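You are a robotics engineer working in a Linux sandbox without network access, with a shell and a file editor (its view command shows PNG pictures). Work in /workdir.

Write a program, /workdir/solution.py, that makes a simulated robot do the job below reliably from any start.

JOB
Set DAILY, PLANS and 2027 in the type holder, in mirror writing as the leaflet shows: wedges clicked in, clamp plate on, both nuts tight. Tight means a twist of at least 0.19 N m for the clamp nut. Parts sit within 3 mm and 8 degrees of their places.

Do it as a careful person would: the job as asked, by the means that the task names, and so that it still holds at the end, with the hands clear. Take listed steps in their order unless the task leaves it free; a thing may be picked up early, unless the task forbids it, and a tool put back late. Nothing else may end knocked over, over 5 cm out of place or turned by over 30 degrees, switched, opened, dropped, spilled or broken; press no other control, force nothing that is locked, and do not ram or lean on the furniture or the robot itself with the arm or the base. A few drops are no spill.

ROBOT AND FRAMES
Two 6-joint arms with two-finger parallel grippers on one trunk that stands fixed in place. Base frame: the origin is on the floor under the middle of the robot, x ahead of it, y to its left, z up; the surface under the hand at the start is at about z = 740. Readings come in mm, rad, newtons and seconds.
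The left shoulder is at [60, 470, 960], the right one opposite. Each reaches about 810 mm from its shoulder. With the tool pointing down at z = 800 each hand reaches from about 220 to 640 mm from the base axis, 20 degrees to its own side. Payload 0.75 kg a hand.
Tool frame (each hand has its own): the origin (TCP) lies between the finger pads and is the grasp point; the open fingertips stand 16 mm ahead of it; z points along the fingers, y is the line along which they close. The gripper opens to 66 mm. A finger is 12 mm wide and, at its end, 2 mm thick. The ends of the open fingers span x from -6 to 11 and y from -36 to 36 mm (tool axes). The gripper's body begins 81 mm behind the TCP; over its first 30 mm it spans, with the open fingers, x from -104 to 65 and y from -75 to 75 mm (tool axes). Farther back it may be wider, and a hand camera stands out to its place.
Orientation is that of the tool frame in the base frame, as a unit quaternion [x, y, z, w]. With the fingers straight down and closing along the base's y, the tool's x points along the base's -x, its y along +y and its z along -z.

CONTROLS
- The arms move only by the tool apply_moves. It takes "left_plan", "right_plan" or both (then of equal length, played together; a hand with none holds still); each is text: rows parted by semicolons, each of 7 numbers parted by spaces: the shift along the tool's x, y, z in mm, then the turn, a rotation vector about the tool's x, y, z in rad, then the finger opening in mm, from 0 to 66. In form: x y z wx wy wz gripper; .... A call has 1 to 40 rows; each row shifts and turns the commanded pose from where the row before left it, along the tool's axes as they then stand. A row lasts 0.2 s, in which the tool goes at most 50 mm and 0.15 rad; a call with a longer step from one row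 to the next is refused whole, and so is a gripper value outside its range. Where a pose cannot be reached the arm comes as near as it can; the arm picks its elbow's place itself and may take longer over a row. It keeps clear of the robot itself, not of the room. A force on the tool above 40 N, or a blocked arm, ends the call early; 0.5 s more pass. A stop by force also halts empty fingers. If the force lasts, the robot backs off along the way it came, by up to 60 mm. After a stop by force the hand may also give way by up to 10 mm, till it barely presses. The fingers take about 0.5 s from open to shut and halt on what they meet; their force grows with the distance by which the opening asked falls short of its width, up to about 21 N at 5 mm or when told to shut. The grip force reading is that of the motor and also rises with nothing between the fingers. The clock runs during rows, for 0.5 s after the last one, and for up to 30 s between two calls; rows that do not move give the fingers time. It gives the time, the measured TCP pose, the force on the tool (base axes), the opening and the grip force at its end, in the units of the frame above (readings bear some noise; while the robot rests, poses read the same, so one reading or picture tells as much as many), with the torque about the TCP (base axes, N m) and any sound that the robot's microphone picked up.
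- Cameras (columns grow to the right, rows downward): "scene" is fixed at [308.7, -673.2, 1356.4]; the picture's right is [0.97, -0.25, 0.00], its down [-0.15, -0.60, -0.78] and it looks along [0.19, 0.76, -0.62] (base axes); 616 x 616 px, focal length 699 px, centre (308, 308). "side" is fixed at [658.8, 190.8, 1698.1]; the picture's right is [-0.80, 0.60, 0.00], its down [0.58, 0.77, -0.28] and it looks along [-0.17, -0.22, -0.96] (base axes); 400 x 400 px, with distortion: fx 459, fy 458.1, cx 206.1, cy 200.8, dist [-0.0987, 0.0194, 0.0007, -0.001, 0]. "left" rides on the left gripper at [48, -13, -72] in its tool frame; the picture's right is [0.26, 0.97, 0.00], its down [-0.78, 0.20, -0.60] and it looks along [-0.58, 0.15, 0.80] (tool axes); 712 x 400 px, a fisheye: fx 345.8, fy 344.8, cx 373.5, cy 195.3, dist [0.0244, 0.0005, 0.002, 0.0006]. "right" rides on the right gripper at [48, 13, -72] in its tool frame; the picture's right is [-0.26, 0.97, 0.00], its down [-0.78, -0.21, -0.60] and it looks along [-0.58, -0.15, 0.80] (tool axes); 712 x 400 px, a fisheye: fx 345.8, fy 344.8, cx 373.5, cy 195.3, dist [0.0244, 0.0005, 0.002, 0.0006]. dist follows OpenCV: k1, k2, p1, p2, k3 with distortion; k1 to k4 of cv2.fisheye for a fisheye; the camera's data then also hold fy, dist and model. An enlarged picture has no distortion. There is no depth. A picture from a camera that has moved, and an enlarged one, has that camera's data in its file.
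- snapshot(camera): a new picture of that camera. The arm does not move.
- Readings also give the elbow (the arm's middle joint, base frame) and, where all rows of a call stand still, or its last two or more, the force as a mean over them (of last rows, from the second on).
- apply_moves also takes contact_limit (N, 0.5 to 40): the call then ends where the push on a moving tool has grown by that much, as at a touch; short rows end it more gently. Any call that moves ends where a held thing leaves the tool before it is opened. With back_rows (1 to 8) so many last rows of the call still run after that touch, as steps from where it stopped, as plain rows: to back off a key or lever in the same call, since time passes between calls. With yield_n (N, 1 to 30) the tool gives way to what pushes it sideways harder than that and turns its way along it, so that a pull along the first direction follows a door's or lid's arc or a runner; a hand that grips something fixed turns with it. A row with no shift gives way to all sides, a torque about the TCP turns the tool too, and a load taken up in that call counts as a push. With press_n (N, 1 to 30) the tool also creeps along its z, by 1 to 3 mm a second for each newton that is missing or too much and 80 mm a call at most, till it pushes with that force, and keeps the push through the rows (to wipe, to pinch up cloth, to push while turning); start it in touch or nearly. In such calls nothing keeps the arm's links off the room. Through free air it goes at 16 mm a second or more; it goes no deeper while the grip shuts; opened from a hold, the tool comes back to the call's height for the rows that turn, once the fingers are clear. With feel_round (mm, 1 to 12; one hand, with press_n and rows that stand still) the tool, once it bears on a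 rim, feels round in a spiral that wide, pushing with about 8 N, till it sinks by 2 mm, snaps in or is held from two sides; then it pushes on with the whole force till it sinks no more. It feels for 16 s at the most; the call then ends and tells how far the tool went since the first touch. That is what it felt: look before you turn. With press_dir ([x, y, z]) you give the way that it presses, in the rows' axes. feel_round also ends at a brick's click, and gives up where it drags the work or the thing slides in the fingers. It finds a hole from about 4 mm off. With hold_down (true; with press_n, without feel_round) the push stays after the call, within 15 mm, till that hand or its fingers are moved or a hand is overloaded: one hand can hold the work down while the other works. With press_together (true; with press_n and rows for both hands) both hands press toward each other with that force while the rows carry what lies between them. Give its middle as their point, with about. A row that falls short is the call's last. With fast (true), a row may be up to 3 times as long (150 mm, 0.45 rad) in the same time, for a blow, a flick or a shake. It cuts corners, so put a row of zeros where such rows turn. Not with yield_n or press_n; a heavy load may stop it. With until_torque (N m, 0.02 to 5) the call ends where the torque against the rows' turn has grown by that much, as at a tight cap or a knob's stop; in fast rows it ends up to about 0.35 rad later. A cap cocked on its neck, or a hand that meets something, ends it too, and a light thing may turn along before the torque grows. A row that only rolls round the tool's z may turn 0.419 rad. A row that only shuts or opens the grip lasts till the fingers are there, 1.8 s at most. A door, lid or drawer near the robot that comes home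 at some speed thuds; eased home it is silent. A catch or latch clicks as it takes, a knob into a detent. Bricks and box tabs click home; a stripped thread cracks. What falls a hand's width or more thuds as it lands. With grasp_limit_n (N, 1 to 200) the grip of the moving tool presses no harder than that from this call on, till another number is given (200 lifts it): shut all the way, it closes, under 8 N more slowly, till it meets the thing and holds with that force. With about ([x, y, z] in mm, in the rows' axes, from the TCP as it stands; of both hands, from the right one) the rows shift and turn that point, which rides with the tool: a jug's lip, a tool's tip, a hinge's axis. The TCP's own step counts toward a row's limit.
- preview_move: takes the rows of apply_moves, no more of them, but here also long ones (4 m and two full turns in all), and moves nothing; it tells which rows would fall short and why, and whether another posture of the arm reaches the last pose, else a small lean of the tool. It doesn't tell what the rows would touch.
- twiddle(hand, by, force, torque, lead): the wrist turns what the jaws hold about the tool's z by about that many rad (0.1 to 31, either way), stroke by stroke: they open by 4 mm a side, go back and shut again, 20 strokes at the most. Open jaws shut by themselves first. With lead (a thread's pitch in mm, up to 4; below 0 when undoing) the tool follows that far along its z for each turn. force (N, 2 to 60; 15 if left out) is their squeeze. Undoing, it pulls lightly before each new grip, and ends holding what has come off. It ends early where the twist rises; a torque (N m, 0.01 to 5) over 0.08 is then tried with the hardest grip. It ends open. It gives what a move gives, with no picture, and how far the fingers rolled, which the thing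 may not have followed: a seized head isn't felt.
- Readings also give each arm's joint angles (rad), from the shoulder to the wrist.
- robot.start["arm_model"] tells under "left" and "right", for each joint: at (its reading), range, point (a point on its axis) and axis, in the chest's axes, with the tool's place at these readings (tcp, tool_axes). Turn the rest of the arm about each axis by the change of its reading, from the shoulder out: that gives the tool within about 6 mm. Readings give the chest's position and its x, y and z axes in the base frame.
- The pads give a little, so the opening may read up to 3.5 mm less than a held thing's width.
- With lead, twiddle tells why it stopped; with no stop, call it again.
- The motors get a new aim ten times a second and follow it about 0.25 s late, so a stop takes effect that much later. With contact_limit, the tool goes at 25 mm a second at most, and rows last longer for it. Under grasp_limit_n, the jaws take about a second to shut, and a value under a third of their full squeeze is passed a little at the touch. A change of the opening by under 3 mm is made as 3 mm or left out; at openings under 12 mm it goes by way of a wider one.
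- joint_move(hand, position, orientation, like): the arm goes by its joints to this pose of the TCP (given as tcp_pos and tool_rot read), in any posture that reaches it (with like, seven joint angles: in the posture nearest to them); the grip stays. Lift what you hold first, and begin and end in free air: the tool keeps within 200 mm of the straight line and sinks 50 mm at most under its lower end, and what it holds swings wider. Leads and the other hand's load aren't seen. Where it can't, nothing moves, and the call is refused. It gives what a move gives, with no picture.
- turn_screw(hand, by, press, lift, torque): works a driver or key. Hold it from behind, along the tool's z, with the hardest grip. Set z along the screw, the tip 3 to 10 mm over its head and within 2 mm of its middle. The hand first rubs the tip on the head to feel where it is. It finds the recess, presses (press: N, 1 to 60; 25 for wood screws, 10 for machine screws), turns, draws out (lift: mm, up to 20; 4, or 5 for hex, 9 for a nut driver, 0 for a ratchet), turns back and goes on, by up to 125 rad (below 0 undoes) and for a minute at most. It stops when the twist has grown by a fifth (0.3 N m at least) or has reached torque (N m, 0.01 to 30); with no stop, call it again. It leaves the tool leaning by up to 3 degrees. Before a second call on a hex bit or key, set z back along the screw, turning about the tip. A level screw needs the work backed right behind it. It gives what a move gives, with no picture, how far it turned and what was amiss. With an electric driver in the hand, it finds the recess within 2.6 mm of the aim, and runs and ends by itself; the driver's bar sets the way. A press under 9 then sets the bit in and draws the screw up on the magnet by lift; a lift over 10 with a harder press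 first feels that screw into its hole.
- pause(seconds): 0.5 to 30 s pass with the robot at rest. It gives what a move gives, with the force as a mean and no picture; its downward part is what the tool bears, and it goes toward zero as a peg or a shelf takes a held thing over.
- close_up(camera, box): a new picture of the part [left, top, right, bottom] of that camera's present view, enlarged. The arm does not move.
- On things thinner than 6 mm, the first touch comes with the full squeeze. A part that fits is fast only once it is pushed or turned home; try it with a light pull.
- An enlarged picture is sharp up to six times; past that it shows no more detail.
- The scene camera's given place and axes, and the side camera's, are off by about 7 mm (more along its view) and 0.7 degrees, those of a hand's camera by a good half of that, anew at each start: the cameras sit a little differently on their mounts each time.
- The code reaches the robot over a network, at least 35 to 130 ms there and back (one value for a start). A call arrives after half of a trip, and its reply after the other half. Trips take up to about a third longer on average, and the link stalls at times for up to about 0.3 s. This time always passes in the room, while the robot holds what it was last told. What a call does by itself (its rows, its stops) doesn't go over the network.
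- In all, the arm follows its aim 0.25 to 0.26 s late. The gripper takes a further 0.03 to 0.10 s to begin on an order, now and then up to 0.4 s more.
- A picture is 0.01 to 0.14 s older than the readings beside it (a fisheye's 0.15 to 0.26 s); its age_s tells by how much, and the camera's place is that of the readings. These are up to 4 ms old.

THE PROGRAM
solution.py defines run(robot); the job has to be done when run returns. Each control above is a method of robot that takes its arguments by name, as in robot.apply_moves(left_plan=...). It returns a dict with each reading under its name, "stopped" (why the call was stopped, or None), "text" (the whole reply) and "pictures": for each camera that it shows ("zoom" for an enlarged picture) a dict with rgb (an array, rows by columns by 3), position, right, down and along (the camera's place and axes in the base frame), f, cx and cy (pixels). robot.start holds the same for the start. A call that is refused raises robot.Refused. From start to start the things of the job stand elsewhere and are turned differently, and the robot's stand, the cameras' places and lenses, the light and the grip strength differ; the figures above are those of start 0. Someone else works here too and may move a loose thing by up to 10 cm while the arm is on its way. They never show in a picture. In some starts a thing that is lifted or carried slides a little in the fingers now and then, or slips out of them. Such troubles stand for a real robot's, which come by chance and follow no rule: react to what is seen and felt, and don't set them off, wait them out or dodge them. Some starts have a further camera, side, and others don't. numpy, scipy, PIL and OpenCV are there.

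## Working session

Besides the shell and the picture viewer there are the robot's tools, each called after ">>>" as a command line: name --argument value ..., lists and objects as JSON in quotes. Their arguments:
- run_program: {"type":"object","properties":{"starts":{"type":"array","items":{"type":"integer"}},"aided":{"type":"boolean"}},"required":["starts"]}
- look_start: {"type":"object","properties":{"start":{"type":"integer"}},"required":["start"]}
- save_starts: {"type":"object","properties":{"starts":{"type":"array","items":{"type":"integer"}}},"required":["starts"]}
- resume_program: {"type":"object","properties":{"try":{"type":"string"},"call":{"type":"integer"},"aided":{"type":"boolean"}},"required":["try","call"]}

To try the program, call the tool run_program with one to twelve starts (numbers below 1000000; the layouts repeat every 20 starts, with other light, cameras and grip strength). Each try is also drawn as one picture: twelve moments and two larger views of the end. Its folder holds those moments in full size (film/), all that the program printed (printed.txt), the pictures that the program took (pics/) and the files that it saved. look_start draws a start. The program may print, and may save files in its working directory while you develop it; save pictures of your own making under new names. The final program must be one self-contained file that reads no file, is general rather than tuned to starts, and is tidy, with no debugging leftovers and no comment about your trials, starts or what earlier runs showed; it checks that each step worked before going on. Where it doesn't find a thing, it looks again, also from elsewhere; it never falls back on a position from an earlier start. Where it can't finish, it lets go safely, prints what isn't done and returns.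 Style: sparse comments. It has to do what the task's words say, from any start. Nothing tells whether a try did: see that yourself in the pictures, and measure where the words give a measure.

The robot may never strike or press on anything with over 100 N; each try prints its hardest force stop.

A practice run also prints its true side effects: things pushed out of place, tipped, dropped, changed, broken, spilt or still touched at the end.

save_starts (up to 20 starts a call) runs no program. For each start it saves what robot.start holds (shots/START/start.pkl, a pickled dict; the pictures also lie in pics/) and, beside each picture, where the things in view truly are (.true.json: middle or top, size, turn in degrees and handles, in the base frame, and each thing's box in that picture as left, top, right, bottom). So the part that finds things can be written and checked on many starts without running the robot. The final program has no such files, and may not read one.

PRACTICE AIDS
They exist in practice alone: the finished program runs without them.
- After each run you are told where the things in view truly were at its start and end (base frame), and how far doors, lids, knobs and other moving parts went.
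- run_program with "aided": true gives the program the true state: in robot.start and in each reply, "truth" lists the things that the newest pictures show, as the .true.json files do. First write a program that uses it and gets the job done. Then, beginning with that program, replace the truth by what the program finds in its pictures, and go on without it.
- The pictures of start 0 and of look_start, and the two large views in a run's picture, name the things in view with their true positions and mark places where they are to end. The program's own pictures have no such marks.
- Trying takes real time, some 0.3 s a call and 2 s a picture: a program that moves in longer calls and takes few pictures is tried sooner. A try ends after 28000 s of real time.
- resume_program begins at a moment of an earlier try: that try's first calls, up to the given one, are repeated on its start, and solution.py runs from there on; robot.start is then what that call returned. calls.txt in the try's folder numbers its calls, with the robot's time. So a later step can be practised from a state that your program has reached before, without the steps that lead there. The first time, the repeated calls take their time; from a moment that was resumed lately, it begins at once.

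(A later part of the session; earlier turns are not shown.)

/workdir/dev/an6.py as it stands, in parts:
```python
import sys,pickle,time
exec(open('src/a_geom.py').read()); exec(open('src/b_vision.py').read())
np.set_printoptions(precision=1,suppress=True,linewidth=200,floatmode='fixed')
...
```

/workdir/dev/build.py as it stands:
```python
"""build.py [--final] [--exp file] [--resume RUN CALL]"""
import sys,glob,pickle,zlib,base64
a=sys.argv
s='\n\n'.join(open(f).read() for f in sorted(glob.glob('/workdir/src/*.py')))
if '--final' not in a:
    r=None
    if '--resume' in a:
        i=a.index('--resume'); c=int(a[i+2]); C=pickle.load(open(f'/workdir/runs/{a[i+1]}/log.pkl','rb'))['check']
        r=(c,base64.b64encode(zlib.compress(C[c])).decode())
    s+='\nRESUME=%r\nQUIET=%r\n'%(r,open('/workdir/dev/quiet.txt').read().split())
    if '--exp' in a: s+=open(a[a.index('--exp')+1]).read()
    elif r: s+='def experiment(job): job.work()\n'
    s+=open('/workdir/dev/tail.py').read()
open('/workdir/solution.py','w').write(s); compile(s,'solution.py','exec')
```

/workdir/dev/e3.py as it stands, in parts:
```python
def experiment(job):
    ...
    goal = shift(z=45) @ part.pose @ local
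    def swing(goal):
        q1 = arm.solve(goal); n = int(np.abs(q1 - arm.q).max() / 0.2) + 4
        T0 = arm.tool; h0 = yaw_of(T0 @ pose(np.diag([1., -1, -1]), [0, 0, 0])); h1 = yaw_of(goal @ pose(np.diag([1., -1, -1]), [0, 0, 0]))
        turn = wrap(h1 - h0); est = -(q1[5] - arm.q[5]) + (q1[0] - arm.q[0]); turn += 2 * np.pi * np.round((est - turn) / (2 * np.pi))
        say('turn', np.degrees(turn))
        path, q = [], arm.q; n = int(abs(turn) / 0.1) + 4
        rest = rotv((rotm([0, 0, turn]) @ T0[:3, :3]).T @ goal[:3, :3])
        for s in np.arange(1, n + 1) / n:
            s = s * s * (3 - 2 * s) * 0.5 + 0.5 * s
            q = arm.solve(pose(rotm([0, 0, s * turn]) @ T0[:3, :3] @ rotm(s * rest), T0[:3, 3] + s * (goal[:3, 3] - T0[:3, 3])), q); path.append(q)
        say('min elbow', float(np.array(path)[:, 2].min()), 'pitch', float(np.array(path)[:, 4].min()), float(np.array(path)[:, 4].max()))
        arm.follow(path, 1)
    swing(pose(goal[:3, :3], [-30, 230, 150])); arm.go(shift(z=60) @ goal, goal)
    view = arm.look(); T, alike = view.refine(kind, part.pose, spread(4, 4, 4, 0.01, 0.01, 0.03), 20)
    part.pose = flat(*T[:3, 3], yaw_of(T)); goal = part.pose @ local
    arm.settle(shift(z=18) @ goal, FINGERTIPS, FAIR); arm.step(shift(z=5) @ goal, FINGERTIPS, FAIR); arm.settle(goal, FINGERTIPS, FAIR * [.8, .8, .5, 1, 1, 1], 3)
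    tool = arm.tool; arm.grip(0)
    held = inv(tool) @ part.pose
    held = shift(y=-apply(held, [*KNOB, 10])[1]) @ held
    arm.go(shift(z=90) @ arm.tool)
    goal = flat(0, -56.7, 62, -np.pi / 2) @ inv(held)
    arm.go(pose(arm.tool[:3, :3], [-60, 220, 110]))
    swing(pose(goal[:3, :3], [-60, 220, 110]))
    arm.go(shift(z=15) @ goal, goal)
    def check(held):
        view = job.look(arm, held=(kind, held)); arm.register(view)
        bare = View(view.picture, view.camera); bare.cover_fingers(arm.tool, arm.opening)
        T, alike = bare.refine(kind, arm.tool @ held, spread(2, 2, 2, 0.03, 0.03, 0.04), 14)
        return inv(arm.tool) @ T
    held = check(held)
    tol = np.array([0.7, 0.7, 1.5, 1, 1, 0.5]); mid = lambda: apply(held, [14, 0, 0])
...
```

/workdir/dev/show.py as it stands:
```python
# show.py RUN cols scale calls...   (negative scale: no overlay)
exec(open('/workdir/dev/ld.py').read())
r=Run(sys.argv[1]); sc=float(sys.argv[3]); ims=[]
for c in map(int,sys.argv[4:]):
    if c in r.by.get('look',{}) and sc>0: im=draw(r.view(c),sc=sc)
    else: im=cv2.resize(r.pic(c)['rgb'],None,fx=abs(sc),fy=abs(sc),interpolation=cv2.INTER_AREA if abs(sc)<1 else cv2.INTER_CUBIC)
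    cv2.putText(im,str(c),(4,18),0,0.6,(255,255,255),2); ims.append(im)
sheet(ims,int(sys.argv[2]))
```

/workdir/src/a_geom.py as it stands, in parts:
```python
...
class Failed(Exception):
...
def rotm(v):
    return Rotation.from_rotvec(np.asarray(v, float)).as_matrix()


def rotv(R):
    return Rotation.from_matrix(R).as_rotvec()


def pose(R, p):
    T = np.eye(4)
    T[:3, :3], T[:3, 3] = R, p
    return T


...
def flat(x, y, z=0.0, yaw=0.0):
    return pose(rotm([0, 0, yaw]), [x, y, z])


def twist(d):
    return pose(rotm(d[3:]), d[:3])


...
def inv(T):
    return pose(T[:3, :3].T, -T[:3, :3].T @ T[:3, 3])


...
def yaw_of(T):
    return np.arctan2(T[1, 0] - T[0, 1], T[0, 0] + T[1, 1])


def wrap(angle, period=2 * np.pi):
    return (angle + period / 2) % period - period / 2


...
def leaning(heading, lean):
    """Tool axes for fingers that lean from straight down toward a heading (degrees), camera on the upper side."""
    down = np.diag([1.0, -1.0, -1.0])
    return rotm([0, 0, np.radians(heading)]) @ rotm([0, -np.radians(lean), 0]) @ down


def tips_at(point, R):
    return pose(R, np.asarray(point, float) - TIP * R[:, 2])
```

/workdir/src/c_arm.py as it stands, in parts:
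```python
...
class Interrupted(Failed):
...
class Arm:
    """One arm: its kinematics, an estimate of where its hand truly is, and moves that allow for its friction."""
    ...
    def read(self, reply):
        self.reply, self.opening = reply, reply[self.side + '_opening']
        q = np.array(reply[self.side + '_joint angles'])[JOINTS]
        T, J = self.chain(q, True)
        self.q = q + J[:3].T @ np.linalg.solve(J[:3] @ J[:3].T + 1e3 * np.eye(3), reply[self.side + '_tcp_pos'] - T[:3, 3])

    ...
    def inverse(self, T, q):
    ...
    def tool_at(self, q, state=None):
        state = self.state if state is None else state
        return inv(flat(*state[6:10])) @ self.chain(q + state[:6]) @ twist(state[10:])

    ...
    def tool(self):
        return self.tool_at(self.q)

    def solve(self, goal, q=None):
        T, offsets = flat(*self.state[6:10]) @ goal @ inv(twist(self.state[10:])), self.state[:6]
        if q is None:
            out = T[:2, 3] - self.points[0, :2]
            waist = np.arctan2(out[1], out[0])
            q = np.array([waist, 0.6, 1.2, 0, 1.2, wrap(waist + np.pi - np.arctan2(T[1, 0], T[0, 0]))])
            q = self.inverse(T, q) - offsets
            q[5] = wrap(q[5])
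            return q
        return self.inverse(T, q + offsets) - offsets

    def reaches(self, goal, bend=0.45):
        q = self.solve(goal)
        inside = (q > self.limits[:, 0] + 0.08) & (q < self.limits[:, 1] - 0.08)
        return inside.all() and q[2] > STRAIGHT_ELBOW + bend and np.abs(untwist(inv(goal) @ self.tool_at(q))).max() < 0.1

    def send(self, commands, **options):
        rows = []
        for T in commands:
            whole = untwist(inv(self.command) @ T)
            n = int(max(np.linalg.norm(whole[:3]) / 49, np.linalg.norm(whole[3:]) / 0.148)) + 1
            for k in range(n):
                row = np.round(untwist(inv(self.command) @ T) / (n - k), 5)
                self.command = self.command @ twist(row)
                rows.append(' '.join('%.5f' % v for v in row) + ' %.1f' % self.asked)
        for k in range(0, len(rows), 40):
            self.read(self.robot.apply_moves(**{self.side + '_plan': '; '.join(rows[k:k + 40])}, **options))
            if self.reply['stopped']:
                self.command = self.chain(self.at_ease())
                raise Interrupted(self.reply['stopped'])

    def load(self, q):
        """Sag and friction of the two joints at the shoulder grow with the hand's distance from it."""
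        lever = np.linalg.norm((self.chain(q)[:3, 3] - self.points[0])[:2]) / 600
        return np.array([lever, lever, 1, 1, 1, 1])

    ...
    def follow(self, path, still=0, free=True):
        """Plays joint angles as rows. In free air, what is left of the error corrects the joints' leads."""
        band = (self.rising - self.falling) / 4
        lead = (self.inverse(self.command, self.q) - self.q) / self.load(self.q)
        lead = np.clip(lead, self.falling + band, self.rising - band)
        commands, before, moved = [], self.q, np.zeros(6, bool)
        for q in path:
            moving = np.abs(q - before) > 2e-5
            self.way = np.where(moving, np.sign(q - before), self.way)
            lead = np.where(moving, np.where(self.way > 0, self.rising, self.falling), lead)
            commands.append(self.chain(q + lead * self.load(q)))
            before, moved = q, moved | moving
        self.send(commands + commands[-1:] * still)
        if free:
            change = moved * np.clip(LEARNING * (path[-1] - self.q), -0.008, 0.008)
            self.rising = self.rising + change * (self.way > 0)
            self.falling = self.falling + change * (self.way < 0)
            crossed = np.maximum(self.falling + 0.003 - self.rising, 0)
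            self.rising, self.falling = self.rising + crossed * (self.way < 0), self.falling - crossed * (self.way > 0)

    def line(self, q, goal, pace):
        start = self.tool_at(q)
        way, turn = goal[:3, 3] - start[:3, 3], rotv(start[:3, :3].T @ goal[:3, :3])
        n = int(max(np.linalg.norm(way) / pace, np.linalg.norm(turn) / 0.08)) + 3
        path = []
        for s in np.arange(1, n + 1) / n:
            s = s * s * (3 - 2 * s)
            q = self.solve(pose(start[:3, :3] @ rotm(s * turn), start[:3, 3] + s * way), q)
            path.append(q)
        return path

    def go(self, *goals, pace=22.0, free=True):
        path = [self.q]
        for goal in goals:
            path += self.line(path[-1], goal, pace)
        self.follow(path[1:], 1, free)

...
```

```bash
cd /workdir; cut -c1-140 runs/013_start0/log.txt | head -48; python3 dev/show.py 013 2 -0.8 $(grep 'look l' runs/013_start0/log.txt | awk '{print $1}' | head -2)
```

```text
  27    mv r 11 tip [ -69.0 -289.5  140.9] err [1.0 0.5 0.9] dq [ 0 -1 -2  2 -2  1] 
  27 turn 112.21
  27 min elbow 1.79 pitch 0.42 0.93
  28   >> apply_moves None left hand out of reach, approached as far as the arm can: row 13 (row 13: joint 6 at its end (1 is at the shoulde
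  28    mv l 23 tip [-40.3 259.8 139.2] err [-17.7  26.7   3.0] dq [ -259  -240   345   681  -513 -1611] 
  29   >> apply_moves None left hand out of reach, approached as far as the arm can: row 18 (row 18: joint 6 at its end (1 is at the shoulde
  29    mv l 19 tip [ 28.0 145.4 120.4] err [-102.7  -76.5   66.1] dq [   43  -392   481   618  -390 -1366] 
  30   look l  [-0.5  0.7  0.2]
  30   fit plate [123.9 213.7   2.8] [-0.0 -0.4 -0.4] moved [-1.6 -6.9  2.5] 0.89
  31    mv l 8 tip [ 28.8 142.0  98.2] err [-100.3  -73.0   68.4] dq [   35  -394   494   657  -410 -1407] 
  32    mv l 8 tip [ 35.7 142.7  96.5] err [-93.4 -72.3  66.8] dq [   28  -380   479   650  -418 -1402] 
  33    mv l 8 tip [ 38.9 141.3  95.3] err [-90.2 -73.7  65.5] dq [   27  -369   465   649  -416 -1397] 
  34   >> apply_moves None left hand out of reach, approached as far as the arm can: row 16 (row 16: joint 6 at its end (1 is at the shoulde
  34    mv l 8 tip [ 45.5 144.5  93.7] err [-83.6 -70.5  63.9] dq [   19  -355   445   627  -407 -1393] 
  35    mv l 8 tip [ 51.2 144.1  92.6] err [-77.9 -70.9  62.9] dq [   12  -342   429   639  -411 -1400] 
  35    settled 51.91
  36    mv l 8 tip [ 56.0 144.6  77.9] err [-73.1 -70.4  61.1] dq [    8  -331   425   643  -427 -1415] 
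  37   >> apply_moves None left hand out of reach, approached as far as the arm can: row 16 (row 16: joint 6 at its end (1 is at the shoulde
  37    mv l 8 tip [ 47.5 144.7  73.6] err [-81.6 -70.1  61.7] dq [   13  -360   478   646  -476 -1442] 
  38    mv l 8 tip [ 58.4 145.8  70.4] err [-70.7 -69.2  58.6] dq [    7  -322   418   627  -425 -1417] 
  39    mv l 8 tip [ 52.8 144.6  69.4] err [-76.3 -70.3  57.6] dq [    9  -343   470   648  -496 -1441] 
  39    settled 63.63
  40   grip l 0 0.00 16.50
  41    mv l 7 tip [-46.5 172.4 267.9] err [-99.7  28.0 108.3] dq [ -176  -184   -74   599   706 -1361] 
  42   >> apply_moves None left hand out of reach, approached as far as the arm can: row 7 (row 7: joint 5 at its end (1 is at the shoulder)
  42    mv l 10 tip [-63.2 272.3 333.2] err [ -1.6  61.4 236.2] dq [ -67   93 -981 -254 1264 -277] 
  42 turn 25.82
  42 min elbow 1.00 pitch 1.23 2.09
  43   >> apply_moves None left hand out of reach, approached as far as the arm can: row 1 (row 1: joint 5 at its end (1 is at the shoulder)
  43    mv l 8 tip [-63.1 272.6 333.2] err [  2.1  59.7 236.6] dq [ -84  -33 -740  -57  962  -47] 
  44   >> apply_moves None left hand out of reach, approached as far as the arm can: row 1 (row 1: joint 5 at its end (1 is at the shoulder)
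  45   >> apply_moves None left hand out of reach, approached as far as the arm can: row 18 (row 18: joint 5 at its end (1 is at the shoulde
  46   >> apply_moves None left hand out of reach, approached as far as the arm can: row 1 (row 1: joint 5 at its end (1 is at the shoulder)
  47   >> apply_moves None left hand out of reach, approached as far as the arm can: row 1 (row 1: joint 5 at its end (1 is at the shoulder)
  47    mv l 40 tip [-116.2  283.0  290.7] err [-25.9 195.2 241.6] dq [   -622     -51     138    -609    1457 -157214] 
  48   look l  [-0.1  0.0  1.7]
  48   reg l True 200 0.52 d [-0.0  1.8  0.0] [-0.2 -0.4  1.7]
  48   fit plate [-87.1 233.4 328.3] [ -26.8 -120.8  -44.6] moved [ 0.1 -0.0 -0.1] -0.12
  49   >> apply_moves None left hand out of reach, approached as far as the arm can: row 1 (row 1: joint 5 at its end (1 is at the shoulder)
  50    mv l 8 tip [-116.7  284.9  290.4] err [-0.5  0.2 -0.3] dq [   -3     0    -3   -10    -1 -4947] 
  51   >> apply_moves None left hand out of reach, approached as far as the arm can: row 12 (row 12: joint 5, 6 at its end (1 is at the shou
  51    mv l 8 tip [-117.1  285.1  290.1] err [-0.3  0.1 -0.4] dq [   -2     1    -3    -6     0 -1615] 
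  52   >> apply_moves None left hand out of reach, approached as far as the arm can: row 2 (row 2: joint 5 at its end (1 is at the shoulder)
  52    mv l 8 tip [-107.9  291.7  287.7] err [641.3 -45.6 139.9] dq [  -21 -3171   -17    10     1   -96] 
  53   >> apply_moves None left hand out of reach, approached as far as the arm can: row 1 (row 1: joint 5 at its end (1 is at the shoulder)
  54    mv l 8 tip [-106.1  289.6  248.3] err [625.4 -40.8 163.9] dq [    0 -2859     0   -29    -1   -59] 
  55   >> apply_moves None left hand out of reach, approached as far as the arm can: row 1 (row 1: joint 5 at its end (1 is at the shoulder)
  55    mv l 8 tip [-113.6  288.6  245.7] err [638.9 -41.4  39.1] dq [   -1 -3236    10   -36     1   -53] 
```

View /tmp/m.png

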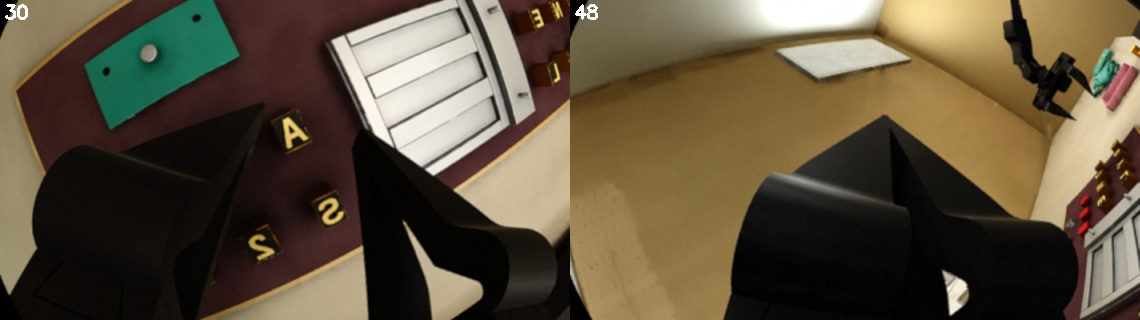

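```bash
cd /workdir; python3 - <<'E'
s=open('src/c_arm.py').read()
a=s.index("    def solve(self"); b=s.index("    def reaches(self")
s=s[:a]+'''    def bearing(self, goal):
        """The direction from the shoulder to a pose of the tool, and roughly the wrist's roll that it takes."""
        T = flat(*self.state[6:10]) @ goal
        x, y = T[:2, 3] - self.points[0, :2]
        return np.arctan2(y, x), wrap(np.arctan2(y, x) + np.pi - heading_of(T))

    def solve(self, goal, q=None):
        if q is None:
            waist, roll = self.axes[0, 2] * np.array(self.bearing(goal))
            q = np.array([waist, 0.6, 1.2, 0, 1.2, roll])
        T, offsets = flat(*self.state[6:10]) @ goal @ inv(twist(self.state[10:])), self.state[:6]
        return self.inverse(T, q + offsets) - offsets

'''+s[b:]
a=s.index("    def line(self"); b=s.index("    def go(self")
s=s[:a]+'''    def line(self, q, goal, pace):
        """Joint angles along a straight line, turning about the vertical the way round that the wrist allows."""
        start = self.tool_at(q)
        (from_side, from_roll), (to_side, to_roll) = self.bearing(start), self.bearing(goal)
        way, turn = goal[:3, 3] - start[:3, 3], to_side - from_side + from_roll - to_roll
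        tilt = rotv((rotm([0, 0, turn]) @ start[:3, :3]).T @ goal[:3, :3])
        n = int(max(np.linalg.norm(way) / pace, (abs(turn) + np.linalg.norm(tilt)) / 0.1)) + 3
        path = []
        for s in np.arange(1, n + 1) / n:
            s = s * s * (3 - 2 * s)
            q = self.solve(pose(rotm([0, 0, s * turn]) @ start[:3, :3] @ rotm(s * tilt), start[:3, 3] + s * way), q)
            path.append(q)
        return path

'''+s[b:]
s=s.replace("""            if self.reply['stopped']:
""","""            if self.reply['stopped'] or 'out of reach' in self.reply['text']:
""").replace("raise Interrupted(self.reply['stopped'])","raise Interrupted(self.reply['stopped'] or 'a pose was out of reach')")
s=s.replace("""        band = (self.rising - self.falling) / 4
""","""        if (np.abs(path - self.limits.mean(1)) > np.ptp(self.limits, axis=1) / 2).any():
            raise Failed('a pose is out of reach')
        band = (self.rising - self.falling) / 4
""")
open('src/c_arm.py','w').write(s)
s=open('src/a_geom.py').read()
s=s.replace("""def wrap(""","""def heading_of(tool):
    return yaw_of(tool * [1, -1, -1, 1])


def wrap(""")
open('src/a_geom.py','w').write(s)
s=open('dev/e3.py').read()
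a=s.index("    def swing"); b=s.index("    swing(pose(goal[:3, :3], [-30")
s=s[:a]+"    swing = arm.go\n"+s[b:]
s=s.replace("    arm.go(pose(arm.tool[:3, :3], [-60, 220, 110]))\n    swing(pose(goal[:3, :3], [-60, 220, 110]))","    swing(pose(goal[:3, :3], [-60, 220, 110]))")
open('dev/e3.py','w').write(s)
E
python3 - <<'E'
exec(open('/workdir/dev/ld.py').read())
np.set_printoptions(precision=2)
class R: start=pickle.load(open('shots/0/start.pkl','rb'))
a=Arm(R,'left'); a.state[6]=485; print(a.axes[0])
G0=tips_at([123,220,100],leaning(22,30)); G1=tips_at([-60,220,100],leaning(-68,30)); G2=tips_at([0,-62,37],leaning(-68,30))
q=a.solve(tips_at([-70,290,140],leaning(-90,30))); print(q)
for G in (G0,G1,G2):
    P=np.array(a.line(q,G,22)); q=P[-1]; print(len(P),q,a.solve(G),P.min(0),P.max(0),a.reaches(G))
E
python3 dev/build.py --exp dev/e3.py --resume 012_start0 26
```

```text
[ 0.00  0.00 -1.00]
[0.20 0.19 1.98 0.64 0.97 1.40]
46 [  0.57   0.77   1.14  -0.52   0.98 -14.51] [ 0.57  0.77  1.14 -0.52  0.98 -1.95] [  0.20   0.19   0.22  -3.00   0.02 -14.51] [0.62 2.20 2.36 0.64 2.58 1.40] True
50 [  0.43   0.26   2.04   0.70 -12.01 -42.15] [0.43 0.26 2.04 0.70 0.56 1.83] [  0.34   0.26   0.22  -3.43 -15.19 -47.54] [  0.63   2.63   2.52   0.71   3.06 -13.75] True
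16 [  0.84   1.05   0.80   0.24 -11.76 -41.31] [0.84 1.05 0.80 0.24 0.80 2.67] [  0.44   0.26   0.80   0.24 -12.05 -42.14] [  0.84   1.05   2.04   0.70 -11.76 -41.31] True
```

```bash
cd /workdir && ls -la src dev runs && wc -l src/*.py
```

```text
dev:
total 67428
drwxr-xr-x 2 agent agent     4096 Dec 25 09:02 .
drwxr-xr-x 8 agent agent     4096 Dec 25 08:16 ..
-rw-r--r-- 1 agent agent      630 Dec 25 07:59 an1.py
-rw-r--r-- 1 agent agent    15936 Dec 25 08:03 an2.pkl
-rw-r--r-- 1 agent agent     1381 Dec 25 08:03 an2.py
-rw-r--r-- 1 agent agent      964 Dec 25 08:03 an3.py
-rw-r--r-- 1 agent agent      464 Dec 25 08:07 an4.py
-rw-r--r-- 1 agent agent     1622 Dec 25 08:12 an5.py
-rw-r--r-- 1 agent agent 31916564 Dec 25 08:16 an6.pkl
-rw-r--r-- 1 agent agent     1420 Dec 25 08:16 an6.py
-rw-r--r-- 1 agent agent      727 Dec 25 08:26 build.py
-rw-r--r-- 1 agent agent      359 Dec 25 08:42 e1.py
-rw-r--r-- 1 agent agent     2618 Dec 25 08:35 e2.py
-rw-r--r-- 1 agent agent     2427 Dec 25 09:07 e3.py
-rw-r--r-- 1 agent agent     1231 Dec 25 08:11 fing.py
-rw-r--r-- 1 agent agent 10935986 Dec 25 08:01 geo1.pkl
-rw-r--r-- 1 agent agent     2587 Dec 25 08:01 geo1.py
-rw-r--r-- 1 agent agent 26032806 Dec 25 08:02 geo2.pkl
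-rw-r--r-- 1 agent agent     3809 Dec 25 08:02 geo2.py
-rw-r--r-- 1 agent agent     4811 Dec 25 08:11 glyph.pkl
-rw-r--r-- 1 agent agent     2040 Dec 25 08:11 glyph.py
-rw-r--r-- 1 agent agent     2026 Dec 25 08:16 glyph.txt
-rw-r--r-- 1 agent agent     1681 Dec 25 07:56 kin.py
-rw-r--r-- 1 agent agent     2048 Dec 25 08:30 ld.py
-rw-r--r-- 1 agent agent     1347 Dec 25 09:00 lead.py
-rw-r--r-- 1 agent agent     1438 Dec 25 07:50 lib0.py
-rw-r--r-- 1 agent agent     1577 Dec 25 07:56 lib1.py
-rw-r--r-- 1 agent agent      896 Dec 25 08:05 lib2.py
-rw-r--r-- 1 agent agent      436 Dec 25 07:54 mont.py
-rw-r--r-- 1 agent agent       56 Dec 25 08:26 quiet.txt
-rw-r--r-- 1 agent agent     1093 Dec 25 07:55 rect.py
-rw-r--r-- 1 agent agent      485 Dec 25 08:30 show.py
-rw-r--r-- 1 agent agent      317 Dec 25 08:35 sv.py
-rw-r--r-- 1 agent agent     6502 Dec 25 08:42 tail.py
-rw-r--r-- 1 agent agent     4807 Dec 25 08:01 vis0.py

runs:
total 64
drwxr-xr-x 16 agent agent 4096 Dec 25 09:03 .
drwxr-xr-x  8 agent agent 4096 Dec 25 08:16 ..
drwxr-xr-x  4 agent agent 4096 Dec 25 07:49 002_start13
drwxr-xr-x  4 agent agent 4096 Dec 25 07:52 003_start0
drwxr-xr-x  4 agent agent 4096 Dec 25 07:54 004_start0
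drwxr-xr-x  4 agent agent 4096 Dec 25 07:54 004_start15
drwxr-xr-x  4 agent agent 4096 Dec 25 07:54 004_start7
drwxr-xr-x  4 agent agent 4096 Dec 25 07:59 005_start0
drwxr-xr-x  4 agent agent 4096 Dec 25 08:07 006_start1
drwxr-xr-x  4 agent agent 4096 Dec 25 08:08 007_start1
drwxr-xr-x  4 agent agent 4096 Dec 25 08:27 008_start0
drwxr-xr-x  4 agent agent 4096 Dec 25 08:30 009_start0
drwxr-xr-x  4 agent agent 4096 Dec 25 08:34 010_start0
drwxr-xr-x  4 agent agent 4096 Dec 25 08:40 011_start0
drwxr-xr-x  4 agent agent 4096 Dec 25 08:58 012_start0
drwxr-xr-x  4 agent agent 4096 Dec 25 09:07 013_start0

src:
total 60
drwxr-xr-x 2 agent agent  4096 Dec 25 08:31 .
drwxr-xr-x 8 agent agent  4096 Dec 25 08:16 ..
-rw-r--r-- 1 agent agent  4222 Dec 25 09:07 a_geom.py
-rw-r--r-- 1 agent agent 15558 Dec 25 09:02 b_vision.py
-rw-r--r-- 1 agent agent 12951 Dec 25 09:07 c_arm.py
-rw-r--r-- 1 agent agent  8774 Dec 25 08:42 d_job.py
  115 src/a_geom.py
  281 src/b_vision.py
  238 src/c_arm.py
  213 src/d_job.py
  847 total
```

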